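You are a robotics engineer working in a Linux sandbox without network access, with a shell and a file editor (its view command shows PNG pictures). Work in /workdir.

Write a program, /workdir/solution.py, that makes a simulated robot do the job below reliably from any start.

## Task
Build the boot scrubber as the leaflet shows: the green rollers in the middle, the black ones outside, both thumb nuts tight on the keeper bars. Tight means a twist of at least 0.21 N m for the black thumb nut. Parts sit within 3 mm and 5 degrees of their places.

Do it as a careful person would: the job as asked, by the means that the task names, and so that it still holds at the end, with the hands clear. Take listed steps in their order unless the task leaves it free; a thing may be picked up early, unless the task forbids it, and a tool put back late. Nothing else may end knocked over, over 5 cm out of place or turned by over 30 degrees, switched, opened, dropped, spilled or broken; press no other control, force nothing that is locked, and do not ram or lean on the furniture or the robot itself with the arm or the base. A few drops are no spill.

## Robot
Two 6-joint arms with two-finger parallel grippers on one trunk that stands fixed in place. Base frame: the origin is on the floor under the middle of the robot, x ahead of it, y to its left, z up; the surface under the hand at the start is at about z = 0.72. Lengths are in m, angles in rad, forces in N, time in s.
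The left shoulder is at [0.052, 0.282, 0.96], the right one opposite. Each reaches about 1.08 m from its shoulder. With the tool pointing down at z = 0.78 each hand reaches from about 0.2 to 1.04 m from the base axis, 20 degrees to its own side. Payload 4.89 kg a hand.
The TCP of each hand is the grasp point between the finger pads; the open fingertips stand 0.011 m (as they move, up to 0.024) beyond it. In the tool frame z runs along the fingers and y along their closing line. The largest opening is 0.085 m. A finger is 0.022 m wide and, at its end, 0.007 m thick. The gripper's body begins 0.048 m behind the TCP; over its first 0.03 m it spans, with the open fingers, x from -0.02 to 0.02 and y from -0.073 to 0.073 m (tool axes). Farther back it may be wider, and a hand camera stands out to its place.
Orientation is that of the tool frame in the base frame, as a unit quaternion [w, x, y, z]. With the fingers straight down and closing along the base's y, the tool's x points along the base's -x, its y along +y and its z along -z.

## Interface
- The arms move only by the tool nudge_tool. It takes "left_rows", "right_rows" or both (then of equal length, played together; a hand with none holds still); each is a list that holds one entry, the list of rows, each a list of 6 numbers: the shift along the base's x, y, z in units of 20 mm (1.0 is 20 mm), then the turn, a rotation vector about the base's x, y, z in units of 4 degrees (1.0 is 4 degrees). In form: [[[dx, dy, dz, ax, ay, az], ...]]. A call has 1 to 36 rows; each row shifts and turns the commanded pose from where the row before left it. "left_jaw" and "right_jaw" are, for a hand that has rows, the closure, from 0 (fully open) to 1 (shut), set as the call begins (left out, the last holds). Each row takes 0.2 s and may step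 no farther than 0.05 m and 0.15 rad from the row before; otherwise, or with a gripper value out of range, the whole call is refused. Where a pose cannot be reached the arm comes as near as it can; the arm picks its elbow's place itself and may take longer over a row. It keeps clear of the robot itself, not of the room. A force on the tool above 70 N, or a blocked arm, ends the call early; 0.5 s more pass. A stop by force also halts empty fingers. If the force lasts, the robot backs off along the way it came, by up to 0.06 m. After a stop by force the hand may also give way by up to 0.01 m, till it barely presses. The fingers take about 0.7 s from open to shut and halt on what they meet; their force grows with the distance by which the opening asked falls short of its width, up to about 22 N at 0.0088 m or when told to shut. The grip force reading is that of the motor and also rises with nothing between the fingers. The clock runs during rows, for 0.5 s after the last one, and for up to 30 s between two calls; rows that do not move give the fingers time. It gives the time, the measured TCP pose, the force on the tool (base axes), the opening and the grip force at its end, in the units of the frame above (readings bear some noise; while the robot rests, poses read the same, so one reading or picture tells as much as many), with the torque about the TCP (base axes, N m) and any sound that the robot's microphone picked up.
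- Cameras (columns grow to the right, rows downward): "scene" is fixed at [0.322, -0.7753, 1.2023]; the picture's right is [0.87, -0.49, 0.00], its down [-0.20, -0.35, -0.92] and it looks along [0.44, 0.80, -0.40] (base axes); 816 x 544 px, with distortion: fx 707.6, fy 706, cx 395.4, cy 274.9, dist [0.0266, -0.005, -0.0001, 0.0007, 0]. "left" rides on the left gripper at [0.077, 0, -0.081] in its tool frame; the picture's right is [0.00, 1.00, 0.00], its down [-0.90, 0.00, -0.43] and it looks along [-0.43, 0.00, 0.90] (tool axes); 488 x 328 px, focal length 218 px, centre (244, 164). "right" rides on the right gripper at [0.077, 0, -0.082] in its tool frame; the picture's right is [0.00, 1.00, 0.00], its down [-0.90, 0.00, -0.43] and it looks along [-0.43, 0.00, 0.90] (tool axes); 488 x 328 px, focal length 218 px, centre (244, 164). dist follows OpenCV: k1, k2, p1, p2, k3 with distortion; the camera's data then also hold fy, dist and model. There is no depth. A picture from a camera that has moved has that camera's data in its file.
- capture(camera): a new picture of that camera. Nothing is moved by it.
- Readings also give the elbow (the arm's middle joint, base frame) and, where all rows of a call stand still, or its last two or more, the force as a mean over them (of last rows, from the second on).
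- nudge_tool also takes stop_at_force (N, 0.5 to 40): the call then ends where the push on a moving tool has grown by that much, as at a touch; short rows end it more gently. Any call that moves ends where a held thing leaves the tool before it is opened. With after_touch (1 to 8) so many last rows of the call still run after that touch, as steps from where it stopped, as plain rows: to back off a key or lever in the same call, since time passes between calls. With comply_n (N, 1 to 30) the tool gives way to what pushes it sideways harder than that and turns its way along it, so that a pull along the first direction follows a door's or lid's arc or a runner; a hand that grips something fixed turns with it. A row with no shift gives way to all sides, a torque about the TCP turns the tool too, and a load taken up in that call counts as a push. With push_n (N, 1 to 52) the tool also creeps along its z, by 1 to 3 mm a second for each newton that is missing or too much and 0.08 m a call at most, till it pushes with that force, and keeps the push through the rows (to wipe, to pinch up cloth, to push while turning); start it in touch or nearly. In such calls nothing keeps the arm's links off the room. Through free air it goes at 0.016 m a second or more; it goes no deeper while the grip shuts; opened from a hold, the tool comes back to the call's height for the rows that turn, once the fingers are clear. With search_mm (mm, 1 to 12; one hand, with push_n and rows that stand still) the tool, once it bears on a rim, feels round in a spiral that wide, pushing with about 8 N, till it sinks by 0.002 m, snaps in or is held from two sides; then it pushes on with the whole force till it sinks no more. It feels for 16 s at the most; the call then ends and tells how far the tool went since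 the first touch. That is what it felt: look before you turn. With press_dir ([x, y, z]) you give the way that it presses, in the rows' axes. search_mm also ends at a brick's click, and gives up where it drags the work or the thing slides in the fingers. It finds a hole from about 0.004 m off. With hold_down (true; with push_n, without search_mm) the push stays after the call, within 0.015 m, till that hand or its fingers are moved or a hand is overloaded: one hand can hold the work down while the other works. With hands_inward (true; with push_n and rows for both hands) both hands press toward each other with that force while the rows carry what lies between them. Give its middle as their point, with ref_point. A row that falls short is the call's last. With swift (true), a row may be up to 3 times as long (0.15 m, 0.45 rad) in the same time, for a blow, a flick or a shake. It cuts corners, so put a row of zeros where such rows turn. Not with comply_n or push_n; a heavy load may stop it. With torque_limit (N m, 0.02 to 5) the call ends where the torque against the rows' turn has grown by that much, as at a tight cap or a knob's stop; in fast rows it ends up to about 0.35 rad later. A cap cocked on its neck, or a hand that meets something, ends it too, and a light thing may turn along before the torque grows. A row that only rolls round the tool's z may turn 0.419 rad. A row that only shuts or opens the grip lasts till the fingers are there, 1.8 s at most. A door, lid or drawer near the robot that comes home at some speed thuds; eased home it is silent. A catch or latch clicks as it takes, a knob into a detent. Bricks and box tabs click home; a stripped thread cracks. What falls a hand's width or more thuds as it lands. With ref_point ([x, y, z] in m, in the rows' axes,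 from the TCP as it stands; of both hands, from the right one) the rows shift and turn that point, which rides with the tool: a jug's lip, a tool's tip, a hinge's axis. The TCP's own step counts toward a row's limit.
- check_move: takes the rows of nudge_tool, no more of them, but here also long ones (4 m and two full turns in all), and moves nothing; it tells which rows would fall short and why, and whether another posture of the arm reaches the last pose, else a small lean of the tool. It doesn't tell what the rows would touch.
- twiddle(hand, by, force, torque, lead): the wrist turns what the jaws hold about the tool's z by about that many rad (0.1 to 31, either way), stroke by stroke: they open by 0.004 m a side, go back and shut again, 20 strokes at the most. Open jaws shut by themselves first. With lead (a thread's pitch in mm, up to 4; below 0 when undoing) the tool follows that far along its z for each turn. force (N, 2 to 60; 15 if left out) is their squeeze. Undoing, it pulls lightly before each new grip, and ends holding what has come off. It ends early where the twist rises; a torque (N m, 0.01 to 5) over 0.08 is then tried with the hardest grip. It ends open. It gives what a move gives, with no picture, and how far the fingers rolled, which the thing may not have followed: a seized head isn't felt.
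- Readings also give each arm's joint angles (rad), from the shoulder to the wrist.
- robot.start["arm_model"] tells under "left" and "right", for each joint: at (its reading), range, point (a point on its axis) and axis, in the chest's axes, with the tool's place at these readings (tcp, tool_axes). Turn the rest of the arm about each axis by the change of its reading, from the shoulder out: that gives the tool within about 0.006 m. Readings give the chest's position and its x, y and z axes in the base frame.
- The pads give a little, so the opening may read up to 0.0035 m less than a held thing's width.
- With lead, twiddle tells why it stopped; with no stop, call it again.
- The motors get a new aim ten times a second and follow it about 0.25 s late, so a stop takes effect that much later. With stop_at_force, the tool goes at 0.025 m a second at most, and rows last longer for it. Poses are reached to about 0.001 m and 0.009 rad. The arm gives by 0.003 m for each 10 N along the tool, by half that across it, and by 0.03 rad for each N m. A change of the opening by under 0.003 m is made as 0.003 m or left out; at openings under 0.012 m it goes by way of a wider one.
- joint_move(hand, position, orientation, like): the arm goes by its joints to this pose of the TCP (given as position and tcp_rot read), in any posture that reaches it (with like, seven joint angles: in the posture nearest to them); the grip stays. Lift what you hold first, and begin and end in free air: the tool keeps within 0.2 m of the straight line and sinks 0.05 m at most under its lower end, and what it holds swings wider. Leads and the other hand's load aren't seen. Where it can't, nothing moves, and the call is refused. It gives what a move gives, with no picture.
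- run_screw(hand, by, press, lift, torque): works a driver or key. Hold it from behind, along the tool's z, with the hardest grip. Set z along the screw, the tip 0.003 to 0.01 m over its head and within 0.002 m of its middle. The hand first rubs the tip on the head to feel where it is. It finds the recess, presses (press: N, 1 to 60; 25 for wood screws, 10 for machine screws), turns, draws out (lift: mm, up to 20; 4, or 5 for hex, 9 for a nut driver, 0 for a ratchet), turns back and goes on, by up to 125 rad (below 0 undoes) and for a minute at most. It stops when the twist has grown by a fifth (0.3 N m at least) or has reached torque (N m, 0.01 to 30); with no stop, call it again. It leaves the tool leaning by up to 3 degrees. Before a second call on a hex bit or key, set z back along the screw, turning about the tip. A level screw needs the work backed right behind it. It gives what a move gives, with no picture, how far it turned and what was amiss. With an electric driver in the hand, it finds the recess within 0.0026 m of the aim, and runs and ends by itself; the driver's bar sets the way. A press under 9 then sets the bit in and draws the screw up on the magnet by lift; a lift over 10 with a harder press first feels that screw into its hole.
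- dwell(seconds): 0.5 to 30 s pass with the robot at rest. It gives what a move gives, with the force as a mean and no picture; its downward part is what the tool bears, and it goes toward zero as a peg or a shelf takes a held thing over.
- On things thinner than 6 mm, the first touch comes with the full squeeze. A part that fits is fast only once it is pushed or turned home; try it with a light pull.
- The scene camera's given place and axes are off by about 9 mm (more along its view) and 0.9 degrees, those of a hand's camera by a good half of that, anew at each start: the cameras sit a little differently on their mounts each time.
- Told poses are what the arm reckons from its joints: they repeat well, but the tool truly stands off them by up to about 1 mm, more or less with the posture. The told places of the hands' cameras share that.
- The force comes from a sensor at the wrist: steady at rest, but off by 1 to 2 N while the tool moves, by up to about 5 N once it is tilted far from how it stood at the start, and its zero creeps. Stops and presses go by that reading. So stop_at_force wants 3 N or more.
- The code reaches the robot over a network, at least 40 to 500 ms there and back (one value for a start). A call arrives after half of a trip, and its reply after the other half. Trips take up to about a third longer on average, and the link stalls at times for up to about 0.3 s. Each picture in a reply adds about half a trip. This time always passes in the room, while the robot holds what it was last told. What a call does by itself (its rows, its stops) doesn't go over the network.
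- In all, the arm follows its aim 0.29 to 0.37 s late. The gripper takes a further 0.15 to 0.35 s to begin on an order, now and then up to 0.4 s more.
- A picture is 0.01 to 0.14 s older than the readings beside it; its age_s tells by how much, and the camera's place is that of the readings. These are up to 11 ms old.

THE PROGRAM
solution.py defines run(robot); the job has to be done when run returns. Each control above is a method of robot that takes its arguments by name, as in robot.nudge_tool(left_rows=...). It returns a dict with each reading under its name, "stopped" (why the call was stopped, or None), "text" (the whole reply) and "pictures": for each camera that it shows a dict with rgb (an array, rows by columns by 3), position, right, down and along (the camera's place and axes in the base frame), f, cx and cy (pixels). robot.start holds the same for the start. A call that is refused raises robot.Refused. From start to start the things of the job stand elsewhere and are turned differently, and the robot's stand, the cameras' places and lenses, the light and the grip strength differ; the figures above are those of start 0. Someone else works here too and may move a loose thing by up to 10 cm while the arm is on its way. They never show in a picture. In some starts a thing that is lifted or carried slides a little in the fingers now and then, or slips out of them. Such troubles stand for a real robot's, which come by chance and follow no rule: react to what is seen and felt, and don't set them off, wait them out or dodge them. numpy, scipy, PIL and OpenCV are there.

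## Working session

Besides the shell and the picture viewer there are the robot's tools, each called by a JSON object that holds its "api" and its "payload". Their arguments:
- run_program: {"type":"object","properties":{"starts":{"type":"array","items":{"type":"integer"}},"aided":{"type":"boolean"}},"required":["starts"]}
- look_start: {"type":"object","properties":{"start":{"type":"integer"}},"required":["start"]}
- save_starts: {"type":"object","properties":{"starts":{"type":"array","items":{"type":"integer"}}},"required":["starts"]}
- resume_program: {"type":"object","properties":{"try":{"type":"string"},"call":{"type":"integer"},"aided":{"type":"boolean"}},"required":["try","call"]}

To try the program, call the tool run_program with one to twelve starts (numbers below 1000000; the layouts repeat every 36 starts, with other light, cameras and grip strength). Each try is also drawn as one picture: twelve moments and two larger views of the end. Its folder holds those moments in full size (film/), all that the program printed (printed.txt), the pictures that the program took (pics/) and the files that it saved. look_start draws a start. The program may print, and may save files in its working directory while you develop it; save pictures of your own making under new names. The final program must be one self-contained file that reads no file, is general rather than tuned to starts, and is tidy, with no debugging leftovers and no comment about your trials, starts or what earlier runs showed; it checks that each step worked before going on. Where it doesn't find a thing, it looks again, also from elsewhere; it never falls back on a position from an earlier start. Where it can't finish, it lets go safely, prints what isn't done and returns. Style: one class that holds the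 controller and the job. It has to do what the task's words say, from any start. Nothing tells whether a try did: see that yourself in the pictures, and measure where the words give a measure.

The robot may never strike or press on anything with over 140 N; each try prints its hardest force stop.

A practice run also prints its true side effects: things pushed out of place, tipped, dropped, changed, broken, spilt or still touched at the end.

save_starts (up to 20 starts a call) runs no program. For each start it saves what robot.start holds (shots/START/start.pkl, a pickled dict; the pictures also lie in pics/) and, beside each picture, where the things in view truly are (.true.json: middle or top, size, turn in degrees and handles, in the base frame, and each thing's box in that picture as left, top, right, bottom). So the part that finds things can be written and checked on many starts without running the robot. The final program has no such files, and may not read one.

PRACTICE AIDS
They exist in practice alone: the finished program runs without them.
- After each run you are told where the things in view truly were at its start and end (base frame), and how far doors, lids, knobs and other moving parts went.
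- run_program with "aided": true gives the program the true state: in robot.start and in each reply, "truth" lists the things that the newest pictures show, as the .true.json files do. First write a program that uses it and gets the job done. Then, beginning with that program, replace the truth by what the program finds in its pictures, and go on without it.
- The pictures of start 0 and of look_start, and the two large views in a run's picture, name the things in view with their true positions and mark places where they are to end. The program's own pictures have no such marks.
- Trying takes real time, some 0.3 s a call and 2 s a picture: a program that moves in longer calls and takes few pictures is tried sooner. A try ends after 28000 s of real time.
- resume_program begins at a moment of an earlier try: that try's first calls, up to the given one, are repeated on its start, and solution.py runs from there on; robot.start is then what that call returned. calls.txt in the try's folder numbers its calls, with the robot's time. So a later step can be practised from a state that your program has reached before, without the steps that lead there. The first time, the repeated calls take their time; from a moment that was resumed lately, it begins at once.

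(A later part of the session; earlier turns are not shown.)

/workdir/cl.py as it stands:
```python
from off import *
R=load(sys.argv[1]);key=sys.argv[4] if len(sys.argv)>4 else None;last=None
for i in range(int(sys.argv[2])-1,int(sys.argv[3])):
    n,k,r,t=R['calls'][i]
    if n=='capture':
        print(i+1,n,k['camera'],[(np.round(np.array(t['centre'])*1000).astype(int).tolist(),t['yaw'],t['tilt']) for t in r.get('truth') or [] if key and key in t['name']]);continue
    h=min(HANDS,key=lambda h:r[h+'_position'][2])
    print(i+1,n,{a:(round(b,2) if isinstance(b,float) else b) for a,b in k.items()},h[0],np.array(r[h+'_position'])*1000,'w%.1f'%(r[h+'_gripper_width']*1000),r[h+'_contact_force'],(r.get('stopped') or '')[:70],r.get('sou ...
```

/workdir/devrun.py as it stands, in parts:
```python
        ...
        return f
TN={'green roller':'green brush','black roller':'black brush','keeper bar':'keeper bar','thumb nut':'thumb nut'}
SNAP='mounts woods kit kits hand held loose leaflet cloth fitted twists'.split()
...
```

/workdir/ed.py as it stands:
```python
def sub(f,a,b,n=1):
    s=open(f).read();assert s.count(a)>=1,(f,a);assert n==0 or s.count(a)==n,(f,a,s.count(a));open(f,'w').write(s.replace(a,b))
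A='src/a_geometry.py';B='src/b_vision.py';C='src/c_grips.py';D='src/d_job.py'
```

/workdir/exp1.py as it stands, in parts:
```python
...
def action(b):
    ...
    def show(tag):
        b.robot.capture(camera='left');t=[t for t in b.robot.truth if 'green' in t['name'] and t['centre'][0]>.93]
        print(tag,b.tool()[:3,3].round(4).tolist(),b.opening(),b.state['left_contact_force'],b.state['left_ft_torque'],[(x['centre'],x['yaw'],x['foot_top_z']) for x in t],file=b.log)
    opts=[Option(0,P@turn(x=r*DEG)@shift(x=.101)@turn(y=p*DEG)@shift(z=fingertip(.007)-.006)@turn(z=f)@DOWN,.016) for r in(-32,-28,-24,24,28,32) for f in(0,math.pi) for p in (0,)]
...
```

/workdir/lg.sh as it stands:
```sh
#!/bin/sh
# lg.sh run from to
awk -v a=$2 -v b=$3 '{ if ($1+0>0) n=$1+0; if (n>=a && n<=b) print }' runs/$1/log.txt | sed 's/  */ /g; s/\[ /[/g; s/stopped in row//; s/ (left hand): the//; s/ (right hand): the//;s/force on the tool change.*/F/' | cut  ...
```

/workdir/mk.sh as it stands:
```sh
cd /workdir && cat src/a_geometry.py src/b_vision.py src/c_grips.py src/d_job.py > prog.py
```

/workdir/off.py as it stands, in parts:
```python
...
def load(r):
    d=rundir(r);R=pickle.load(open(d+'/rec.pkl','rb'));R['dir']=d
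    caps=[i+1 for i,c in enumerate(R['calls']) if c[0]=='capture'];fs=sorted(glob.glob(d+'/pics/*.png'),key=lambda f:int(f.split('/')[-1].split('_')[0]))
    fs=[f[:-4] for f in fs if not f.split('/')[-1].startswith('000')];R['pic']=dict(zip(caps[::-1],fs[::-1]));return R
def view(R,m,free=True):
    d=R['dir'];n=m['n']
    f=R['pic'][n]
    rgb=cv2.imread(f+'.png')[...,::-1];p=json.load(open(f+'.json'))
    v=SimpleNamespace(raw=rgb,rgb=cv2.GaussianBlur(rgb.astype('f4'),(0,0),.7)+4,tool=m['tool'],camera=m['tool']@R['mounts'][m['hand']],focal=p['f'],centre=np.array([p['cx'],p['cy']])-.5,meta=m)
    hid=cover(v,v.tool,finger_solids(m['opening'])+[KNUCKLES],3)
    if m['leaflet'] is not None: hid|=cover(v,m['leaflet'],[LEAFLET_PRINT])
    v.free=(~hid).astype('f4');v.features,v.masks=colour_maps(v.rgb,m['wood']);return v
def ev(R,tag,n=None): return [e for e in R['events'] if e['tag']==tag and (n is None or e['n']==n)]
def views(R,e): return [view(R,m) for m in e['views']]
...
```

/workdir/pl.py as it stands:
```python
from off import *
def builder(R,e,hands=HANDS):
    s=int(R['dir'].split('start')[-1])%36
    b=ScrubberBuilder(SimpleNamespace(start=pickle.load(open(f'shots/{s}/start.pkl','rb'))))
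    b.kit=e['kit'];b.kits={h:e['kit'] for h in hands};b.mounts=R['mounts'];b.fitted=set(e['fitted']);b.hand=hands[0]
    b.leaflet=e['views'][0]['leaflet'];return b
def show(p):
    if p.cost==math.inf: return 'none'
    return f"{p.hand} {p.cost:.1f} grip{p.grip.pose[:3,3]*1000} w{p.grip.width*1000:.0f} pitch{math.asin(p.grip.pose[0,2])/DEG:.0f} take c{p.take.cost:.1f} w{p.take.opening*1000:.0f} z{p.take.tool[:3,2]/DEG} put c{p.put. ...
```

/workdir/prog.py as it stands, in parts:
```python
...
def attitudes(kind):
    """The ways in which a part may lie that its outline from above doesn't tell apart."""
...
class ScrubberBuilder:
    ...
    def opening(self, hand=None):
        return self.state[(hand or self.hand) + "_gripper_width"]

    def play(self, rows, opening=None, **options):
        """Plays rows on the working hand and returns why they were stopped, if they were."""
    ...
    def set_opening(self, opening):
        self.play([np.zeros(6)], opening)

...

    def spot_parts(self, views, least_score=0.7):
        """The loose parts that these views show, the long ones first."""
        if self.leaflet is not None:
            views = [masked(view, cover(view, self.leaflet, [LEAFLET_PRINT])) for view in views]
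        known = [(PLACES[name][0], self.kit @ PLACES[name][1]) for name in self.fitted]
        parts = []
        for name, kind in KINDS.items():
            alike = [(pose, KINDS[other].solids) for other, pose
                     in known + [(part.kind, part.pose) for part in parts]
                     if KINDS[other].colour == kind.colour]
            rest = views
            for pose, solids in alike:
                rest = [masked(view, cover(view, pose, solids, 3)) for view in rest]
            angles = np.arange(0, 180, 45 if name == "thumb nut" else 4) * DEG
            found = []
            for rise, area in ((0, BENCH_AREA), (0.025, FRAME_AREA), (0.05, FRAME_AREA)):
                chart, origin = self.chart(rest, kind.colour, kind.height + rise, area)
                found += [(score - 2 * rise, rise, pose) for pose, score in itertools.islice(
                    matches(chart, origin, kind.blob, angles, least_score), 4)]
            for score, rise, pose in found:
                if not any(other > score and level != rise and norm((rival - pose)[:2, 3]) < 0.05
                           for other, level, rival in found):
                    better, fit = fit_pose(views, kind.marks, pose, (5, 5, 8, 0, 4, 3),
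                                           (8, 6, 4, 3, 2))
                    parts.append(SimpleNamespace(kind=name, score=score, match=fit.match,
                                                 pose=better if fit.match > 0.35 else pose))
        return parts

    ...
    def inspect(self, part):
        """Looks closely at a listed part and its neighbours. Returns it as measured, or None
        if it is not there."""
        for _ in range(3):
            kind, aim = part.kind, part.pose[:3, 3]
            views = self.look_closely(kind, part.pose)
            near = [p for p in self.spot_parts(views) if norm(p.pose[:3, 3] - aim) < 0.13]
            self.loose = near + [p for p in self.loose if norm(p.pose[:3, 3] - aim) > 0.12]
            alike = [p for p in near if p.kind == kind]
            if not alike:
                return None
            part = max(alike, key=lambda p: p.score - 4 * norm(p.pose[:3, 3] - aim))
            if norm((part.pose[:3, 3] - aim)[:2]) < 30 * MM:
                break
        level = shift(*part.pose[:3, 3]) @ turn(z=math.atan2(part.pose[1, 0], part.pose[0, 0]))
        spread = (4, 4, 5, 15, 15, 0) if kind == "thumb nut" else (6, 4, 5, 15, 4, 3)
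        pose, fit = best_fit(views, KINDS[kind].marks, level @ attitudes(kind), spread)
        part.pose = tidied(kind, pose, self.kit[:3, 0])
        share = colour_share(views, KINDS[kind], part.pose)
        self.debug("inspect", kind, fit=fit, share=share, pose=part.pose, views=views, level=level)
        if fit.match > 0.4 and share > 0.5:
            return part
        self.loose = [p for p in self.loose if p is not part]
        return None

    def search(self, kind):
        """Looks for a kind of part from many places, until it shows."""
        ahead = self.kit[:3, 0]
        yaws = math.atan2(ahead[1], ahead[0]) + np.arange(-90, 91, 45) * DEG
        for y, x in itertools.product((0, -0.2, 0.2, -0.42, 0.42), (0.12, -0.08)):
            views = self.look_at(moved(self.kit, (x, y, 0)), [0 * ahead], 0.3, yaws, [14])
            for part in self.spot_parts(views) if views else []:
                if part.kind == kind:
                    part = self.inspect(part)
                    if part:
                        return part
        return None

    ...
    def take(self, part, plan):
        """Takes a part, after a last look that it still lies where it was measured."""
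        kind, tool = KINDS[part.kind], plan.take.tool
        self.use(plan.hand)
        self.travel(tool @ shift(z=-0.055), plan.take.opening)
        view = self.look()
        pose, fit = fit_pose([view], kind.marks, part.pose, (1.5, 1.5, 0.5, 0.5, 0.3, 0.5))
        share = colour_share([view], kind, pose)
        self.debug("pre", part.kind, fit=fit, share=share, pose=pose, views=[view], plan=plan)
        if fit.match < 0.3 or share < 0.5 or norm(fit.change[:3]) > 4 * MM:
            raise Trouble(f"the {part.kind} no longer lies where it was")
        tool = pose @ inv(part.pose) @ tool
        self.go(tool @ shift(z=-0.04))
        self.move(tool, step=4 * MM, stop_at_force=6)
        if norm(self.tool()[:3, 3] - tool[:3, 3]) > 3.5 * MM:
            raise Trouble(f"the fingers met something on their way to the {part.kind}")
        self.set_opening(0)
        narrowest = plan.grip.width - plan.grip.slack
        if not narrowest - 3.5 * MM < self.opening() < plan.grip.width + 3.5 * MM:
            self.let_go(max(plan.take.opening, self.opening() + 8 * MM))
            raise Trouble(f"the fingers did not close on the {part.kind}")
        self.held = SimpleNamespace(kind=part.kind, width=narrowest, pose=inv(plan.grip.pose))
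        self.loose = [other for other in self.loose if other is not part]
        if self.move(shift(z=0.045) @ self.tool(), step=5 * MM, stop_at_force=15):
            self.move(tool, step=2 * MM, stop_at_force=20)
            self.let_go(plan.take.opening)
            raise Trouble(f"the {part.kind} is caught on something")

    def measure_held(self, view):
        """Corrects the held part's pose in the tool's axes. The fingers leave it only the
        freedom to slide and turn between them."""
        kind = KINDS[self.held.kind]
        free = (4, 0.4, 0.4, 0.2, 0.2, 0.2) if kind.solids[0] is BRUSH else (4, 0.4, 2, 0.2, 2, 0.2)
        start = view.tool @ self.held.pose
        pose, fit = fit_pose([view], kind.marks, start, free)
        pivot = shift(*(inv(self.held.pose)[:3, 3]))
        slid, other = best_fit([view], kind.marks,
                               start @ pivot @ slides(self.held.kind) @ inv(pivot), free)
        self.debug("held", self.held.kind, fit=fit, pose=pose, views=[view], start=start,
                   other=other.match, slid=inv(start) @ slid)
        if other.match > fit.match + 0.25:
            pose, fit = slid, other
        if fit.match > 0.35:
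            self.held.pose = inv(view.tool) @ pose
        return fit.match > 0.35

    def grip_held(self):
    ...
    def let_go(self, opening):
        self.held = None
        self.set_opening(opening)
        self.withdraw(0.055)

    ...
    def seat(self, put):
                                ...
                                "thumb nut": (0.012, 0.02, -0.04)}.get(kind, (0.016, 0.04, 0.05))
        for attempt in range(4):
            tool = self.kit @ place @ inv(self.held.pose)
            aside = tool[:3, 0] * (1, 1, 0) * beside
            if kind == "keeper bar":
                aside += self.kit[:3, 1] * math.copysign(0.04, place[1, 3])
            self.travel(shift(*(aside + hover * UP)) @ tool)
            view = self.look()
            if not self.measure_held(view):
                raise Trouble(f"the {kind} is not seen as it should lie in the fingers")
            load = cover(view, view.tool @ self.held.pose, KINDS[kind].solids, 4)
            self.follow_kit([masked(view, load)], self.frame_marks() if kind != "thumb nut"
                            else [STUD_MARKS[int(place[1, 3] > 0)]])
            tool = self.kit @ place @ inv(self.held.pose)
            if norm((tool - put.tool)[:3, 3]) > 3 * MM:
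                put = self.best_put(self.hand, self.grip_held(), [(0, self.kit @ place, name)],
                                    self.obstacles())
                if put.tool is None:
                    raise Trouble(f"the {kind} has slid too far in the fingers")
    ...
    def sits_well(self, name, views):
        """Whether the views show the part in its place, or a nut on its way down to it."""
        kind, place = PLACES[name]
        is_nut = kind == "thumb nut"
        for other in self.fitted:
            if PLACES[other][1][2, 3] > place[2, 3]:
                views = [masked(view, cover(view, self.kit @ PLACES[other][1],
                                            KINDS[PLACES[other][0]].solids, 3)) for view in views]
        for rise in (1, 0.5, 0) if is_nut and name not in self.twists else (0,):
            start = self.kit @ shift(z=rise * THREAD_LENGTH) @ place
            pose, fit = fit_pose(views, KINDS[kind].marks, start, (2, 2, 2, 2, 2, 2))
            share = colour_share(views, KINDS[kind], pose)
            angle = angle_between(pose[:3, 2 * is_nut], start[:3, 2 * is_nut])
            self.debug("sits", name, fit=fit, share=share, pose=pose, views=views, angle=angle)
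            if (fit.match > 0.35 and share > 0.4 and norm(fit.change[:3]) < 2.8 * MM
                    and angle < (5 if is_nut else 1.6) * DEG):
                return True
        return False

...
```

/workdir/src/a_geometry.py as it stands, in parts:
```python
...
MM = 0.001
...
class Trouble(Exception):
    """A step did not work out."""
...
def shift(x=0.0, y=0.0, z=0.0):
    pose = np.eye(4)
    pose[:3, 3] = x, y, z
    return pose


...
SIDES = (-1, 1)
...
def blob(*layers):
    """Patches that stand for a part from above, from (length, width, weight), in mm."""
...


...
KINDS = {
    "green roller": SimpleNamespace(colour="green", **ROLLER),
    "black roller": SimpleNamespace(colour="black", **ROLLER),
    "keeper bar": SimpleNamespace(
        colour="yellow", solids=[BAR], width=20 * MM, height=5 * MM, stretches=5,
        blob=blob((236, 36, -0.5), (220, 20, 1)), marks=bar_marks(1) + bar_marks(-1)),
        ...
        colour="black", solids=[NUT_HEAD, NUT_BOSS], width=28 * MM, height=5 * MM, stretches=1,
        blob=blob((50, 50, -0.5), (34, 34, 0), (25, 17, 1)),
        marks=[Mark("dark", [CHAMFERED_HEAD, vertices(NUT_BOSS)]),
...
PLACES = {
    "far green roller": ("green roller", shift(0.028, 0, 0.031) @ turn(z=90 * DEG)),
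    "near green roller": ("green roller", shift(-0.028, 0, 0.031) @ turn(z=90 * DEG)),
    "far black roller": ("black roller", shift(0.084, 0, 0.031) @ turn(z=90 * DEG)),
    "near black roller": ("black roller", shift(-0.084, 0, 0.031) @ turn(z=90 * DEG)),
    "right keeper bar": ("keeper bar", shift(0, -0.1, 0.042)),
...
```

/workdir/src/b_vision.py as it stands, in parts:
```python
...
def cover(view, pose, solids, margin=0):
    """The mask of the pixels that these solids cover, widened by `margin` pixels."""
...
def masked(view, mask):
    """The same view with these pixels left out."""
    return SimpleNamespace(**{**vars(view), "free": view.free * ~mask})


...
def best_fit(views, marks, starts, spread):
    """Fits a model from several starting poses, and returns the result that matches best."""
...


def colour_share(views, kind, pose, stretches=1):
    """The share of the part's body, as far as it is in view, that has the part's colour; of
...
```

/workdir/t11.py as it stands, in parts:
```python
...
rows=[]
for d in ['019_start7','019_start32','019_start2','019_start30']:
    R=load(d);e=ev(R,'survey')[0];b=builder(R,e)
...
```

```bash
cd /workdir && sh lg.sh 019_start2 198 222 | grep -v "follow\|sits" | cut -c1-200; python3 - <<'E'
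from off import *
R=load('019_start2');e=ev(R,'held',213)[0];print([(t['centre'],t['foot_top_z']) for t in e['views'][0]['truth'] if 'black brush' in t['name']],e['pose'][:3,0].round(3).tolist())
from ed import *
sub(D,'''        if other.match > fit.match + 0.25:
            pose, fit = slid, other
        if fit.match > 0.35:
            self.held.pose = inv(view.tool) @ pose
        return fit.match > 0.35
''','''        if other.match > fit.match + 0.15 or colour_share([view], kind, pose, kind.stretches) < 0.5:
            pose, fit = slid, other
        if fit.match < 0.35 or colour_share([view], kind, pose, kind.stretches) < 0.5:
            raise Trouble(f"the {self.held.kind} is not seen as it should lie in the fingers")
        self.held.pose = inv(view.tool) @ pose
''')
sub(D,'''            if not self.measure_held(view):
                raise Trouble(f"the {kind} is not seen as it should lie in the fingers")
''','''            self.measure_held(view)
''')
sub(D,'''            share = colour_share(views, KINDS[kind], pose)
            angle''','''            share = colour_share(views, KINDS[kind], pose, KINDS[kind].stretches)
            angle''')
sub(D,'''fit.match > 0.35 and share > 0.4 and''','''fit.match > 0.4 and share > 0.45 and''')
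sub(D,'''        pose, fit = best_fit(views, KINDS[kind].marks, level @ attitudes(kind), spread)
''','''        starts = level @ attitudes(kind)
        pose, fit = best_fit(views, KINDS[kind].marks, starts, spread)
        for axis, s in itertools.product(np.eye(3), SIDES):
            if fit.match < 0.7:
                pose, fit = max((pose, fit), best_fit(
                    views, KINDS[kind].marks, shift(*axis * s * 5 * MM) @ starts, spread),
                    key=lambda result: result[1].match)
''')
sub(D,'''self.spot_parts(views) if views else []''','''self.spot_parts(views, 0.5) if views else []''')
sub(D,'''        self.set_opening(0)
        stopped = self.play([[0''','''        self.set_opening(0)
        if abs(self.opening() - KINDS["thumb nut"].width) > 4 * MM:
            self.let_go(0.042)
            raise Trouble("the fingers do not find the thumb nut on its stud")
        stopped = self.play([[0''')
E
sh mk.sh; cat > t13.py <<'E'
from pl import *
import copy
from multiprocessing import Pool
def f(d):
  R=load(d[5:]);res=[]
  for e in ev(R,'sits'):
    n=e['a'][0];kind,place=PLACES[n];vs=views(R,e)
    for other in e['fitted']:
        if PLACES[other][1][2,3]>place[2,3]: vs=[masked(v,cover(v,e['kit']@PLACES[other][1],KINDS[PLACES[other][0]].solids,3)) for v in vs]
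    res.append((kind,round(float(colour_share(vs,KINDS[kind],e['pose'],KINDS[kind].stretches)),2),round(float(e['fit'][1]),2),d[5:],e['n']))
  e=ev(R,'survey')[0];b=builder(R,e)
  for k,v in e.get('snap',{}).items(): setattr(b,k,copy.deepcopy(v))
  print(d[5:],' '.join('%s%.2f'%(p.kind[:2],p.score) for p in b.spot_parts(views(R,e),.55)))
  return res
res=sum(Pool(2).map(f,sorted(glob.glob('runs/019*')+glob.glob('runs/018*'))),[])
for k in KINDS:
    r=sorted(x[1:] for x in res if x[0]==k);print(k,[x[:2] for x in r[:8]],r[0][2:],sorted(x[1] for x in r)[:8])
E
python3 t13.py
```

```text
201 t436 r inspect black roller m0.82 n128 d[0.1 -0. 0. ][0.3 0.2 0. ] share 0.69 err[-0.1 0.1 -1. ] dyaw 0.1
204 t446 r pre black roller m0.79 n66 d[0.5 0.1 0. ][0. -0.1 -0. ] share 0.87 err[0.5 0.2 -0.9] dyaw 0.1
 plan 12.2 grip[-38.8 0. 15.8] pitch10 take c0.3 w53 lean10 put c9.1 w42 lean16 far black roller
213 t464 r held black roller m0.61 n59 d[-0.3 0.2 -0. ][0. -0. -0.] err[0.1 1. -0.9] dyaw 0.0 other 0.75 [2.2 0. 4.2] -6 start err[0.2 1.3 -0.8] dyaw 0.0
218 t471 r entry far black roller
219 t475 r insert black roller h-0.9 F[0.6, 1.0, 2.3] T[0.13, 0.04, -0.05] w36.9 g25.6 
219 t475 r seated far black roller
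[([0.79, -0.01, 0.763], [0.744, 0.781]), ([0.958, -0.061, 0.803], [0.782, 0.825])] [-0.001, 1.0, 0.004]
018_start31 gr1.18 gr0.99 bl1.00 bl0.96 ke1.16 ke1.13 th1.24 th0.98 th0.48 th0.45
019_start11 gr0.81 gr0.68 bl0.90 bl0.87 ke1.19 ke1.15 th1.09 th0.88
019_start22 gr0.82 gr0.82 bl0.97 bl0.93 ke1.25 ke1.21 th1.13 th0.93 th0.57
019_start24 gr0.90 gr0.88 bl0.93 bl0.93 ke1.20 ke1.19 th1.13 th1.11
019_start35 gr1.01 gr0.98 bl0.97 bl0.96 ke1.25 ke1.09 th1.15 th1.09 th0.62 th0.51 th0.49
019_start4 gr0.96 gr0.87 bl0.98 bl0.97 ke1.21 ke1.15 th0.99 th0.97
018_start2 gr1.12 gr1.04 gr0.46 bl1.00 bl0.99 ke1.18 ke1.14 th1.14 th1.03 th0.65
018_start23 gr0.97 gr0.91 bl0.98 bl0.94 ke1.14 ke1.08 th1.27 th1.03 th0.49
019_start13 gr0.97 gr0.78 bl0.96 bl0.95 ke1.33 ke1.23 th1.29 th1.02 th0.47
019_start2 gr1.13 gr1.03 gr0.46 bl1.00 bl0.99 ke1.17 ke1.14 th1.15 th1.08 th0.64
019_start30 gr1.14 gr0.73 bl0.99 bl0.95 ke1.19 ke1.17 th1.12 th0.93
019_start32 gr0.93 gr0.86 bl0.94 bl0.92 ke1.18 ke1.16 th1.28 th0.94
019_start7 gr0.78 gr0.64 bl0.95 bl0.95 ke1.19 ke1.15 th1.12 th0.92
green roller [(0.67, 0.67), (0.67, 0.85), (0.67, 0.86), (0.68, 0.83), (0.68, 0.86), (0.7, 0.73), (0.71, 0.83), (0.71, 0.84)] ('019_start11', 128) [0.67, 0.67, 0.68, 0.68, 0.68, 0.69, 0.7, 0.7]
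black roller [(0.75, 0.68), (0.75, 0.79), (0.75, 0.81), (0.76, 0.76), (0.77, 0.85), (0.77, 0.85), (0.77, 0.87), (0.78, 0.71)] ('018_start23', 173) [0.65, 0.65, 0.68, 0.69, 0.7, 0.7, 0.7, 0.7]
keeper bar [(0.0, 0.47), (0.0, 0.47), (0.0, 0.47), (0.0, 0.48), (0.0, 0.5), (0.0, 0.5), (0.71, 0.61), (0.71, 0.73)] ('019_start24', 348) [0.47, 0.47, 0.47, 0.48, 0.5, 0.5, 0.56, 0.57]
thumb nut [(0.67, 0.82), (0.69, 0.82), (0.69, 0.93), (0.7, 0.83), (0.71, 0.84), (0.71, 0.84), (0.71, 0.87), (0.72, 0.79)] ('018_start23', 369) [0.75, 0.78, 0.79, 0.79, 0.79, 0.79, 0.8, 0.8]
```

```bash
cd /workdir && python3 - <<'E'
from ed import *
sub(A,'blob((50, 50, -0.5), (34, 34, 0), (25, 17, 1))','blob((50, 50, -0.38), (34, 34, 0), (25, 17, 0.76))')
sub(D,'least_score=0.7','least_score=0.55')
sub(D,'self.spot_parts(views, 0.5)','self.spot_parts(views, 0.4)')
E
sh mk.sh; cat > chk.py <<'E'
import sys,glob,pickle,math,re
import numpy as np
# compares the last truth of aided runs with the places
for r in sys.argv[1:]:
  for d in sorted(glob.glob(f'runs/{r}*')):
    R=pickle.load(open(d+'/rec.pkl','rb'));T={}
    tr=[c[2]['truth'] for c in R['calls'] if c[0]=='capture' and c[2].get('truth')][-1]
    fr=[t for t in tr if t['name'].endswith('frame')][0];y=math.radians(fr['yaw']+90);Rm=np.array([[math.cos(y),math.sin(y),0],[-math.sin(y),math.cos(y),0],[0,0,1]])
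    P={'green brush':[(s*28,0,0) for s in(-1,1)],'black brush':[(s*84,0,0) for s in(-1,1)],'keeper':[(0,s*100,11) for s in(-1,1)],'nut':[(0,s*100,25) for s in(-1,1)]}
    o=[]
    for k,ps in P.items():
        for p in ps:
            o.append(min([np.linalg.norm(Rm@(np.array(t['centre'])-fr['centre'])*1000-p) for t in tr if k in t['name']],default=99))
    print(d,np.round(o,1))
E
python3 chk.py 019
```

```text
runs/019_start11 [0.  1.4 1.  1.4 1.4 1.  0.  0. ]
runs/019_start13 [1.4 1.  1.  1.  1.4 1.4 0.  0. ]
runs/019_start2 [0. 0. 0. 0. 0. 1. 0. 0.]
runs/019_start22 [0.  1.4 1.4 0.  1.  1.  0.  1. ]
runs/019_start24 [ 0.   0.   1.4  1.   1.4 57.   0.   0. ]
runs/019_start30 [1. 1. 1. 0. 0. 1. 0. 0.]
runs/019_start32 [1.  1.  1.  1.  1.4 1.  0.  0. ]
runs/019_start35 [1.  1.  0.  1.4 0.  1.  0.  0. ]
runs/019_start4 [0. 1. 1. 1. 1. 1. 0. 1.]
runs/019_start7 [1.  0.  1.4 2.  0.  1.  1.  0. ]
```

{"api": "run_program", "payload": {"starts": [24,22,3,5,6,8,9,10], "aided": true}}

```text
start 24: the program ran to its end; ended at 1257 s after 413 calls; force stops 0; side effects: none; picture: runs/020_start24/film.png
truly, at the start (base frame, m): black brush roller middle [0.823, 0.106, 0.754], turned 0.0 degrees; green brush roller middle [0.823, 0.168, 0.754], turned 0.0 degrees; green brush roller middle [0.823, -0.226, 0.754], turned 0.0 degrees; black brush roller middle [0.823, -0.288, 0.754], turned 0.0 degrees; yellow keeper bar middle [0.823, 0.23, 0.738], turned -90.0 degrees; yellow keeper bar middle [0.823, -0.35, 0.738], turned -90.0 degrees; black thumb nut middle [0.847, 0.278, 0.74], turned 122.0 degrees; black thumb nut middle [0.769, -0.444, 0.734], turned -9.0 degrees; boot scrubber frame middle [0.823, -0.06, 0.763], turned -90.0 degrees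; boot scrubber kit board middle [0.813, -0.06, 0.739], turned -90.0 degrees
truly, at the end (base frame, m): black brush roller middle [0.907, -0.062, 0.763], turned 90.0 degrees; green brush roller middle [0.795, -0.06, 0.763], turned -90.0 degrees; green brush roller middle [0.85, -0.06, 0.763], turned 90.0 degrees; black brush roller middle [0.739, -0.06, 0.763], turned 90.0 degrees; yellow keeper bar middle [0.823, 0.04, 0.774], turned -90.0 degrees; yellow keeper bar middle [0.823, -0.16, 0.774], turned -90.0 degrees; black thumb nut middle [0.823, 0.04, 0.788], turned 77.0 degrees; black thumb nut middle [0.823, -0.16, 0.788], turned 47.0 degrees
['357 >> A thumb nut was laid handier.', '413 >> Built; both thumb nuts bore 0.28 N m.'] 8 {'l': 0.28, 'r': 0.28}

start 22: the program ran to its end; ended at 1178 s after 399 calls; force stops 0; side effects: none; picture: runs/020_start22/film.png
truly, at the start (base frame, m): black brush roller middle [0.723, 0.206, 0.754], turned 0.0 degrees; green brush roller middle [0.723, 0.268, 0.754], turned 0.0 degrees; green brush roller middle [0.723, -0.126, 0.754], turned 0.0 degrees; black brush roller middle [0.723, -0.188, 0.754], turned 0.0 degrees; yellow keeper bar middle [0.753, 0.371, 0.738], turned -109.0 degrees; yellow keeper bar middle [0.723, -0.25, 0.738], turned -90.0 degrees; black thumb nut middle [0.877, 0.26, 0.728], turned -61.0 degrees; black thumb nut middle [0.733, -0.345, 0.733], turned -156.0 degrees; boot scrubber frame middle [0.723, 0.04, 0.763], turned -90.0 degrees; boot scrubber kit board middle [0.713, 0.04, 0.739], turned -90.0 degrees; blue work t-shirt middle [0.805, 0.552, 0.774], its own corners (two of the hem, then the upper outer ends) [[0.844, 0.631, 0.722], [0.803, 0.588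, 0.721], [0.751, 0.636, 0.746], [0.787, 0.63, 0.721]], the middle of its top edge [0.797, 0.536, 0.813], 10% lying open
truly, at the end (base frame, m): black brush roller middle [0.807, 0.041, 0.763], turned -90.0 degrees; green brush roller middle [0.695, 0.04, 0.763], turned -90.0 degrees; green brush roller middle [0.751, 0.04, 0.763], turned 90.0 degrees; black brush roller middle [0.639, 0.04, 0.763], turned -90.0 degrees; yellow keeper bar middle [0.723, 0.14, 0.774], turned -90.0 degrees; yellow keeper bar middle [0.722, -0.06, 0.774], turned -90.0 degrees; black thumb nut middle [0.723, 0.14, 0.788], turned -104.0 degrees; black thumb nut middle [0.723, -0.06, 0.788], turned -77.0 degrees
['287 >> A thumb nut was laid handier.', '399 >> Built; both thumb nuts bore 0.28 N m.'] 8 {'r': 0.28, 'l': 0.28}

start 3: the program ran to its end; ended at 1277 s after 521 calls; force stops 0; side effects: none; picture: runs/020_start3/film.png
truly, at the start (base frame, m): black brush roller middle [0.823, 0.106, 0.754], turned 0.0 degrees; green brush roller middle [0.823, 0.168, 0.754], turned 0.0 degrees; green brush roller middle [0.823, -0.226, 0.754], turned 0.0 degrees; black brush roller middle [0.823, -0.288, 0.754], turned 0.0 degrees; yellow keeper bar middle [0.823, 0.23, 0.738], turned -90.0 degrees; yellow keeper bar middle [0.823, -0.35, 0.738], turned -90.0 degrees; black thumb nut middle [0.821, 0.297, 0.74], turned -39.0 degrees; black thumb nut middle [0.812, -0.465, 0.728], turned -69.0 degrees; boot scrubber frame middle [0.823, -0.06, 0.763], turned -90.0 degrees; boot scrubber kit board middle [0.813, -0.06, 0.739], turned -90.0 degrees; blue work t-shirt middle [0.905, 0.452, 0.774], its own corners (two of the hem, then the upper outer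 ends) [[0.944, 0.531, 0.722], [0.903, 0.487, 0.721], [0.851, 0.536, 0.746], [0.887, 0.53, 0.721]], the middle of its top edge [0.897, 0.436, 0.813], 10% lying open
truly, at the end (base frame, m): black brush roller middle [0.907, -0.061, 0.763], turned 90.0 degrees; green brush roller middle [0.794, -0.06, 0.763], turned -90.0 degrees; green brush roller middle [0.851, -0.06, 0.763], turned 90.0 degrees; black brush roller middle [0.739, -0.06, 0.763], turned 90.0 degrees; yellow keeper bar middle [0.823, 0.039, 0.774], turned 90.0 degrees; yellow keeper bar middle [0.823, -0.16, 0.774], turned -90.0 degrees; black thumb nut middle [0.823, 0.04, 0.788], turned -79.0 degrees; black thumb nut middle [0.823, -0.16, 0.788], turned -101.0 degrees
['229 >> Trying again: the keeper bar is not seen as it should lie in the fingers.', '230 >> While laying a part down, the keeper bar slipped out of the fingers.', '308 >> A keeper bar was laid handier.', '325 >> A keeper bar was laid handier.', '432 >> Trying again: the thumb nut slipped out of the fingers.', '521 >> Built; both thumb nuts bore 0.28 N m.'] 8 {'l': 0.28, 'r': 0.28}

start 5: the program ran to its end; ended at 1038 s after 387 calls; force stops 0; side effects: none; picture: runs/020_start5/film.png
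truly, at the start (base frame, m): black brush roller middle [0.723, 0.106, 0.754], turned 0.0 degrees; green brush roller middle [0.723, 0.168, 0.754], turned 0.0 degrees; green brush roller middle [0.723, -0.226, 0.754], turned 0.0 degrees; black brush roller middle [0.723, -0.288, 0.754], turned 0.0 degrees; yellow keeper bar middle [0.723, 0.23, 0.738], turned -90.0 degrees; yellow keeper bar middle [0.723, -0.35, 0.738], turned -90.0 degrees; black thumb nut middle [0.684, 0.307, 0.74], turned -122.0 degrees; black thumb nut middle [0.824, -0.42, 0.74], turned 90.0 degrees; boot scrubber frame middle [0.723, -0.06, 0.763], turned -90.0 degrees; boot scrubber kit board middle [0.713, -0.06, 0.739], turned -90.0 degrees; blue work t-shirt middle [0.805, 0.452, 0.774], its own corners (two of the hem, then the upper outer ends) [[0.844, 0.531, 0.722], [0.803, 0.488, 0.721], [0.751, 0.536, 0.746], [0.787, 0.53, 0.721]], the middle of its top edge [0.797, 0.436, 0.813], 10% lying open; boot scrubber leaflet middle [1.054, -0.112, 0.853], turned -88.0 degrees
truly, at the end (base frame, m): black brush roller middle [0.807, -0.059, 0.763], turned 90.0 degrees; green brush roller middle [0.694, -0.06, 0.763], turned 90.0 degrees; green brush roller middle [0.751, -0.06, 0.763], turned 90.0 degrees; black brush roller middle [0.638, -0.06, 0.763], turned 90.0 degrees; yellow keeper bar middle [0.723, 0.04, 0.774], turned -90.0 degrees; yellow keeper bar middle [0.723, -0.161, 0.774], turned -90.0 degrees; black thumb nut middle [0.723, 0.04, 0.788], turned -168.0 degrees; black thumb nut middle [0.723, -0.16, 0.788], turned 93.0 degrees
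['387 >> Built; both thumb nuts bore 0.28 N m.'] 8 {'l': 0.28, 'r': 0.28}

start 6: the program ran to its end; ended at 1009 s after 373 calls; force stops 0; side effects: none; picture: runs/020_start6/film.png
truly, at the start (base frame, m): black brush roller middle [0.773, 0.106, 0.754], turned 0.0 degrees; green brush roller middle [0.773, 0.168, 0.754], turned 0.0 degrees; green brush roller middle [0.773, -0.226, 0.754], turned 0.0 degrees; black brush roller middle [0.773, -0.288, 0.754], turned 0.0 degrees; yellow keeper bar middle [0.773, 0.23, 0.738], turned -90.0 degrees; yellow keeper bar middle [0.75, -0.349, 0.738], turned -86.0 degrees; black thumb nut middle [0.691, 0.272, 0.74], turned 128.0 degrees; black thumb nut middle [0.813, -0.456, 0.728], turned -7.0 degrees; boot scrubber frame middle [0.773, -0.06, 0.763], turned -90.0 degrees; boot scrubber kit board middle [0.763, -0.06, 0.739], turned -90.0 degrees; blue work t-shirt middle [0.855, 0.452, 0.774], its own corners (two of the hem, then the upper outer ends) [[0.894, 0.531, 0.722], [0.853, 0.487, 0.721], [0.801, 0.536, 0.746], [0.837, 0.53, 0.721]], the middle of its top edge [0.847, 0.436, 0.813], 10% lying open
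truly, at the end (base frame, m): black brush roller middle [0.857, -0.061, 0.763], turned 90.0 degrees; green brush roller middle [0.745, -0.061, 0.763], turned 90.0 degrees; green brush roller middle [0.8, -0.06, 0.763], turned 90.0 degrees; black brush roller middle [0.689, -0.06, 0.763], turned 90.0 degrees; yellow keeper bar middle [0.773, 0.04, 0.774], turned -90.0 degrees; yellow keeper bar middle [0.773, -0.16, 0.774], turned -90.0 degrees; black thumb nut middle [0.773, 0.04, 0.788], turned 80.0 degrees; black thumb nut middle [0.772, -0.16, 0.788], turned 51.0 degrees
['373 >> Built; both thumb nuts bore 0.28 N m.'] 8 {'l': 0.28, 'r': 0.28}

start 8: the program ran to its end; ended at 1175 s after 410 calls; force stops 0; side effects: none; picture: runs/020_start8/film.png
truly, at the start (base frame, m): black brush roller middle [0.773, 0.106, 0.754], turned 0.0 degrees; green brush roller middle [0.773, 0.168, 0.754], turned 0.0 degrees; green brush roller middle [0.773, -0.226, 0.754], turned 0.0 degrees; black brush roller middle [0.773, -0.288, 0.754], turned 0.0 degrees; yellow keeper bar middle [0.831, 0.219, 0.738], turned 94.0 degrees; yellow keeper bar middle [0.773, -0.35, 0.738], turned -90.0 degrees; black thumb nut middle [0.922, 0.11, 0.728], turned 26.0 degrees; black thumb nut middle [0.801, -0.426, 0.74], turned -25.0 degrees; blue work t-shirt middle [0.855, 0.452, 0.774], its own corners (two of the hem, then the upper outer ends) [[0.894, 0.531, 0.722], [0.853, 0.487, 0.721], [0.801, 0.536, 0.746], [0.837, 0.53, 0.721]], the middle of its top edge [0.847, 0.436, 0.813], 10% lying open; boot scrubber frame middle [0.773, -0.06, 0.763], turned -90.0 degrees; boot scrubber kit board middle [0.763, -0.06, 0.739], turned -90.0 degrees
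truly, at the end (base frame, m): black brush roller middle [0.857, -0.061, 0.763], turned 90.0 degrees; green brush roller middle [0.744, -0.06, 0.763], turned -90.0 degrees; green brush roller middle [0.801, -0.06, 0.763], turned 90.0 degrees; black brush roller middle [0.689, -0.06, 0.763], turned 90.0 degrees; yellow keeper bar middle [0.772, 0.04, 0.774], turned 89.0 degrees; yellow keeper bar middle [0.773, -0.161, 0.774], turned -90.0 degrees; black thumb nut middle [0.773, 0.04, 0.788], turned -18.0 degrees; black thumb nut middle [0.773, -0.16, 0.788], turned -17.0 degrees
['205 >> Trying again: the keeper bar no longer lies where it was.', '410 >> Built; both thumb nuts bore 0.28 N m.'] 8 {'l': 0.28, 'r': 0.28}

start 9: the program ran to its end; ended at 1241 s after 469 calls; force stops 0; side effects: none; picture: runs/020_start9/film.png
truly, at the start (base frame, m): black brush roller middle [0.773, 0.106, 0.754], turned 0.0 degrees; green brush roller middle [0.773, 0.168, 0.754], turned 0.0 degrees; green brush roller middle [0.773, -0.226, 0.754], turned 0.0 degrees; black brush roller middle [0.773, -0.288, 0.754], turned 0.0 degrees; yellow keeper bar middle [0.695, 0.268, 0.738], turned 60.0 degrees; yellow keeper bar middle [0.773, -0.35, 0.738], turned -90.0 degrees; black thumb nut middle [0.923, 0.066, 0.728], turned -76.0 degrees; black thumb nut middle [0.811, -0.407, 0.74], turned 154.0 degrees; boot scrubber frame middle [0.773, -0.06, 0.763], turned -90.0 degrees; boot scrubber kit board middle [0.763, -0.06, 0.739], turned -90.0 degrees
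truly, at the end (base frame, m): black brush roller middle [0.857, -0.061, 0.763], turned 90.0 degrees; green brush roller middle [0.744, -0.06, 0.763], turned -90.0 degrees; green brush roller middle [0.8, -0.062, 0.763], turned 90.0 degrees; black brush roller middle [0.689, -0.061, 0.763], turned 90.0 degrees; yellow keeper bar middle [0.772, 0.039, 0.774], turned 90.0 degrees; yellow keeper bar middle [0.772, -0.161, 0.774], turned -90.0 degrees; black thumb nut middle [0.773, 0.04, 0.788], turned -112.0 degrees; black thumb nut middle [0.773, -0.16, 0.788], turned 154.0 degrees
['247 >> Trying again: the keeper bar slipped out of the fingers.', '284 >> Trying again: the keeper bar slipped out of the fingers.', '469 >> Built; both thumb nuts bore 0.28 N m.'] 8 {'l': 0.28, 'r': 0.28}

start 10: the program ran to its end; ended at 1130 s after 414 calls; force stops 0; side effects: none; picture: runs/020_start10/film.png
truly, at the start (base frame, m): black brush roller middle [0.723, 0.156, 0.754], turned 0.0 degrees; green brush roller middle [0.723, 0.218, 0.754], turned 0.0 degrees; green brush roller middle [0.723, -0.176, 0.754], turned 0.0 degrees; black brush roller middle [0.723, -0.238, 0.754], turned 0.0 degrees; yellow keeper bar middle [0.656, 0.277, 0.738], turned 92.0 degrees; yellow keeper bar middle [0.723, -0.3, 0.738], turned -90.0 degrees; black thumb nut middle [0.804, 0.354, 0.74], turned -88.0 degrees; black thumb nut middle [0.729, -0.419, 0.728], turned 14.0 degrees; blue work t-shirt middle [0.804, 0.503, 0.774], its own corners (two of the hem, then the upper outer ends) [[0.843, 0.582, 0.722], [0.803, 0.538, 0.721], [0.751, 0.587, 0.746], [0.787, 0.58, 0.721]], the middle of its top edge [0.797, 0.487, 0.813], 10% lying open; boot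 scrubber frame middle [0.723, -0.01, 0.763], turned -90.0 degrees; boot scrubber kit board middle [0.713, -0.01, 0.739], turned -90.0 degrees
truly, at the end (base frame, m): black brush roller middle [0.807, -0.01, 0.763], turned 90.0 degrees; green brush roller middle [0.695, -0.01, 0.763], turned 90.0 degrees; green brush roller middle [0.75, -0.01, 0.763], turned 90.0 degrees; black brush roller middle [0.638, -0.01, 0.763], turned 90.0 degrees; yellow keeper bar middle [0.723, 0.09, 0.774], turned 90.0 degrees; yellow keeper bar middle [0.722, -0.109, 0.774], turned -90.0 degrees; black thumb nut middle [0.723, 0.09, 0.788], turned -132.0 degrees; black thumb nut middle [0.723, -0.11, 0.788], turned 44.0 degrees
['211 >> Trying again: the keeper bar slipped out of the fingers.', '414 >> Built; both thumb nuts bore 0.28 N m.'] 8 {'l': 0.28, 'r': 0.28}
```

```bash
cd /workdir; python3 sm.py 020_start3 020_start9 020_start10 020_start24| cut -c1-180; python3 cl.py 020_start3 221 232 bar;  python3 cl.py 020_start9 243 247 bar; python3 cl.py 020_start9 280 284 bar; python3 cl.py 020_start10 207 211 bar
```

```text
== runs/020_start3
155 t268 r insert black roller h7.5 F[-0.6, 0.0, 0.6] T[-0.04, -0.04, -0.06] w37.2 g33.0   9   
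165 t280 r insert black roller h7.5 F[-0.5, 0.7, 1.2] T[-0.13, -0.02, -0.04] w37.2 g32.7   10   
166 t286 r search black roller h-0.1 F[-0.7, 0.5, 2.1] T[-0.11, -0.05, -0.04] w36.7 g32.6   2 (right hand): it sank and bears again, or i
229 t405 l held keeper bar m0.01 n75 d[0. -0.1 0.3][0. 0.1 0. ] err[0.3 14.7 68.8] dyaw 36.0 tilt 0/90 other 0.11 [32.9 -0.5 1. ] 1 start err[0.3 14.8 68.5] dyaw 36.0 tilt 0/90
229 >> Trying again: the keeper bar is not seen as it should lie in the fingers.
230 >> While laying a part down, the keeper bar slipped out of the fingers.
plan 27.0 grip[75. -24.1 10.7] pitch0 take c5.4 w24 lean24 put c7.1 w28 lean24 None
308 >> A keeper bar was laid handier.
plan 11.9 grip[0. -25.9 5.5] pitch0 take c0.4 w32 lean12 put c8.5 w25 lean36 None
325 >> A keeper bar was laid handier.
432 >> Trying again: the thumb nut slipped out of the fingers.
463 t1003 l inspect thumb nut m0.33 n92 d[0.8 0.1 -0.1][1. 0.7 0. ] share 0.81 err[-3.5 9.2 -58.8] tilt 101/0
== runs/020_start9
188 t358 r insert black roller h1.9 F[1.5, 1.0, -1.1] T[-0.08, 0.07, -0.1] w36.4 g21.3   13   
215 t415 r held keeper bar m0.88 n109 d[0.4 -0.2 1. ][0. -0.5 -0.1] err[-0.3 -0.1 -1.3] dyaw 0.2 tilt 1/1 other 0.88 [0.4 -0.2 1. ] -1 start err[-0.6 0.1 -2.3] dyaw 0.3 tilt 0/1
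247 >> Trying again: the keeper bar slipped out of the fingers.
284 >> Trying again: the keeper bar slipped out of the fingers.
422 t999 r held thumb nut m0.93 n35 d[0.7 -0.1 1.9][-0. -0.8 -0. ] err[-0.6 0.3 -1.2] tilt 1/0 other 0.93 [0.5 -0.2 2.1] -1 start err[-1.3 0.2 -3.1] tilt 0/0
428 t1007 r insert thumb nut h4.3 F[1.0, 0.0, -0.9] T[0.02, 0.02, 0.0] w26.9 g20.9   8   
== runs/020_start10
211 >> Trying again: the keeper bar slipped out of the fingers.
383 t903 r insert thumb nut h2.1 F[0.7, -0.7, 0.5] T[0.02, 0.08, 0.02] w27.9 g29.5   10   
== runs/020_start24
155 t335 r insert black roller h7.0 F[-0.7, 0.4, 1.7] T[-0.15, 0.02, -0.02] w37.2 g34.2   10   
165 t351 r insert black roller h6.8 F[0.4, 0.4, 1.2] T[-0.08, 0.03, 0.04] w37.2 g33.4   10   
166 t358 r search black roller h-0.5 F[-0.3, 1.6, 2.3] T[-0.06, -0.03, 0.03] w36.7 g32.5   2 (right hand): it sank and bears again, or i
plan 12.3 grip[-14.4 0. 14.4] pitch45 take c5.4 w44 lean46 put c5.9 w37 lean33 None
357 >> A thumb nut was laid handier.
221 dwell {'seconds': 0.5} l [823.  229.7 811.6] w36.4 [1.5, 0.1, 0.1]  
222 capture left [([823, 230, 738], -90.0, 0), ([823, -350, 738], -90.0, 0)]
223 nudge_tool {} l [822.9 228.1 798.2] w36.4 [0.9, 0.5, -0.5]  
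224 nudge_tool {'stop_at_force': 6} l [822.2 230.  757. ] w36.4 [0.8, 0.7, -0.3]  
225 nudge_tool {'left_jaw': 1.0} l [822.3 230.1 757.2] w19.9 [0.3, 1.0, 1.7]  
226 nudge_tool {'stop_at_force': 15} l [822.5 230.3 801.6] w19.9 [1.0, 1.0, -1.5]  
227 nudge_tool {} l [792.5  79.9 830.4] w19.9 [0.8, 0.7, -0.4]  
228 dwell {'seconds': 0.5} l [792.3  79.7 831.3] w0.0 [0.7, 0.3, -0.3]  
229 capture left [([792, 65, 742], -126.0, 90), ([823, -350, 738], -90.0, 0)]
230 nudge_tool {} l [793.1  85.2 829.1] w0.0 [0.9, 1.1, -0.8] stopped in row 1 (left hand): the held thing left the tool; the comman 
231 nudge_tool {} l [793.2  85.  879.1] w0.0 [0.7, 0.2, -0.7]  
232 nudge_tool {'left_jaw': 0.0} l [ 449.6  310.4 1029.3] w85.1 [0.6, 0.1, -0.5]  
243 nudge_tool {} l [695.  266.8 797.1] w36.4 [-0.3, -0.2, 0.8]  
244 nudge_tool {'stop_at_force': 6} l [696.2 267.6 758.7] w36.4 [-0.3, 0.4, 0.9]  
245 nudge_tool {'left_jaw': 1.0} l [696.2 267.6 758.8] w20.1 [-0.5, 0.4, 0.8]  
246 nudge_tool {'stop_at_force': 15} l [696.4 267.4 803.6] w20.1 [0.0, 0.2, -0.1]  
247 nudge_tool {} l [727.9 137.3 821.8] w0.0 [-0.1, 0.2, 0.2] stopped in row 6 (left hand): the held thing left the tool; the comman 
280 capture left [([717, 189, 738], 73.0, 0), ([773, -160, 774], -90.0, 3)]
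281 nudge_tool {} l [716.9 188.4 798.2] w36.0 [-0.3, 0.2, 1.3]  
282 nudge_tool {'stop_at_force': 6} l [718.1 188.  757. ] w36.0 [0.4, 0.4, 0.7]  
283 nudge_tool {'left_jaw': 1.0} l [718.3 188.  757.2] w20.1 [-0.1, 0.2, 3.0]  
284 nudge_tool {'stop_at_force': 15} l [719.1 187.8 802.1] w0.0 [0.2, 0.2, 0.3] stopped in row 10 (left hand): the held thing left the tool; the comma 
207 nudge_tool {} r [ 722.9 -300.5  797.4] w36.0 [0.9, 0.6, 0.2]  
208 nudge_tool {'stop_at_force': 6} r [ 722.8 -300.2  757.4] w35.7 [0.4, 0.0, 0.7]  
209 nudge_tool {'right_jaw': 1.0} r [ 722.8 -300.2  757.4] w20.1 [0.6, 0.0, 0.5]  
210 nudge_tool {'stop_at_force': 15} r [ 722.6 -300.2  802.2] w20.1 [0.2, 0.3, -0.4]  
211 nudge_tool {} r [ 694.7 -160.9  828.8] w0.0 [0.1, -0.2, 0.1] stopped in row 7 (right hand): the held thing left the tool; the comma 
```

```bash
cd /workdir && sh lg.sh 020_start3 138 167 | grep -v sits | cut -c1-175; python3 cl.py 020_start3 428 432 nut; sh lg.sh 020_start3 433 480 | grep -v "sits\|follow" | cut -c1-175; for r in 015_start15 ; do grep -h "slipped" runs/$r/log.txt; done
```

```text
140 t245 r pre black roller m0.86 n72 d[-0.3 1.6 0. ][-0. -0. 0.2] share 0.95 err[-0.4 1. -0.4] dyaw 0.2
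 plan 4.4 grip[-36. 0. 12.1] pitch0 take c0.2 w53 lean6 put c2.9 w42 lean0 far black roller
149 t260 r held black roller m0.76 n64 d[1. 0.2 0. ][-0. 0. 0.] err[-0.7 1.1 0.3] dyaw -0.0 other 0.77 [1. 0.3 0.1] 0 start err[-0.5 0.1 0.3] dyaw -0.1
149 t260 r follow m0.88 n80 d[0.2 -0.2 -0.1][0. 0. 0.1] err[-0.7 0.4 0. ] 0.12
154 t265 r entry far black roller
155 t268 r insert black roller h7.5 F[-0.6, 0.0, 0.6] T[-0.04, -0.04, -0.06] w37.2 g33.0  9 F
159 t272 r held black roller m0.77 n64 d[0. 0.1 0. ][-0. 0. 0.] err[-0.9 1.5 -0.3] dyaw 0.4 other 0.77 [-0. 0.1 0.1] 0 start err[-0.8 1.4 -0.4] dyaw 0.4
159 t272 r follow m0.86 n77 d[-0.1 -0.1 0. ][0. 0. 0.] err[-0.8 0.3 0. ] 0.14
164 t277 r entry far black roller
165 t280 r insert black roller h7.5 F[-0.5, 0.7, 1.2] T[-0.13, -0.02, -0.04] w37.2 g32.7  10 F
166 t286 r search black roller h-0.1 F[-0.7, 0.5, 2.1] T[-0.11, -0.05, -0.04] w36.7 g32.6  2 (right hand): it sank and bears again, or i
166 t286 r seated far black roller
428 nudge_tool {} r [ 810.7 -464.4  789. ] w44.0 [-0.4, 0.4, 0.5]  
429 nudge_tool {'stop_at_force': 6} r [ 812.1 -464.3  747.9] w44.0 [-0.1, 0.1, 0.5]  
430 nudge_tool {'right_jaw': 1.0} r [ 812.1 -464.2  748.3] w27.7 [-0.1, 0.1, 0.7]  
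431 nudge_tool {'stop_at_force': 15} r [ 812.1 -464.6  792.2] w27.7 [0.1, 0.5, -0.7]  
432 nudge_tool {} r [ 860.4 -153.7  831.8] w0.0 [0.1, 0.3, 0.5] stopped in row 13 (right hand): the held thing left the tool; the comm 
454 t984 l survey th[32 -142 11]s0.66m0.64; th[-6 120 30]s0.66m0.33
463 t1003 l inspect thumb nut m0.33 n92 d[0.8 0.1 -0.1][1. 0.7 0. ] share 0.81 err[-3.5 9.2 -58.8] tilt 101/0
473 t1032 r inspect thumb nut m0.92 n144 d[-0. 0. 0.1][-0. 1. 0.] share 0.93 err[-0.2 1. 0.1] tilt 1/0
476 t1042 r pre thumb nut m0.99 n35 d[-0.6 0.1 0. ][0. -0. -0.] share 0.93 err[-0.8 1.1 0.1] tilt 1/0
 plan 0.4 grip[0. 0. 17.9] pitch0 take c0.2 w44 lean1 put c0.2 w37 lean0 right thumb nutgrep: runs/015_start15/log.txt: No such file or directory
```

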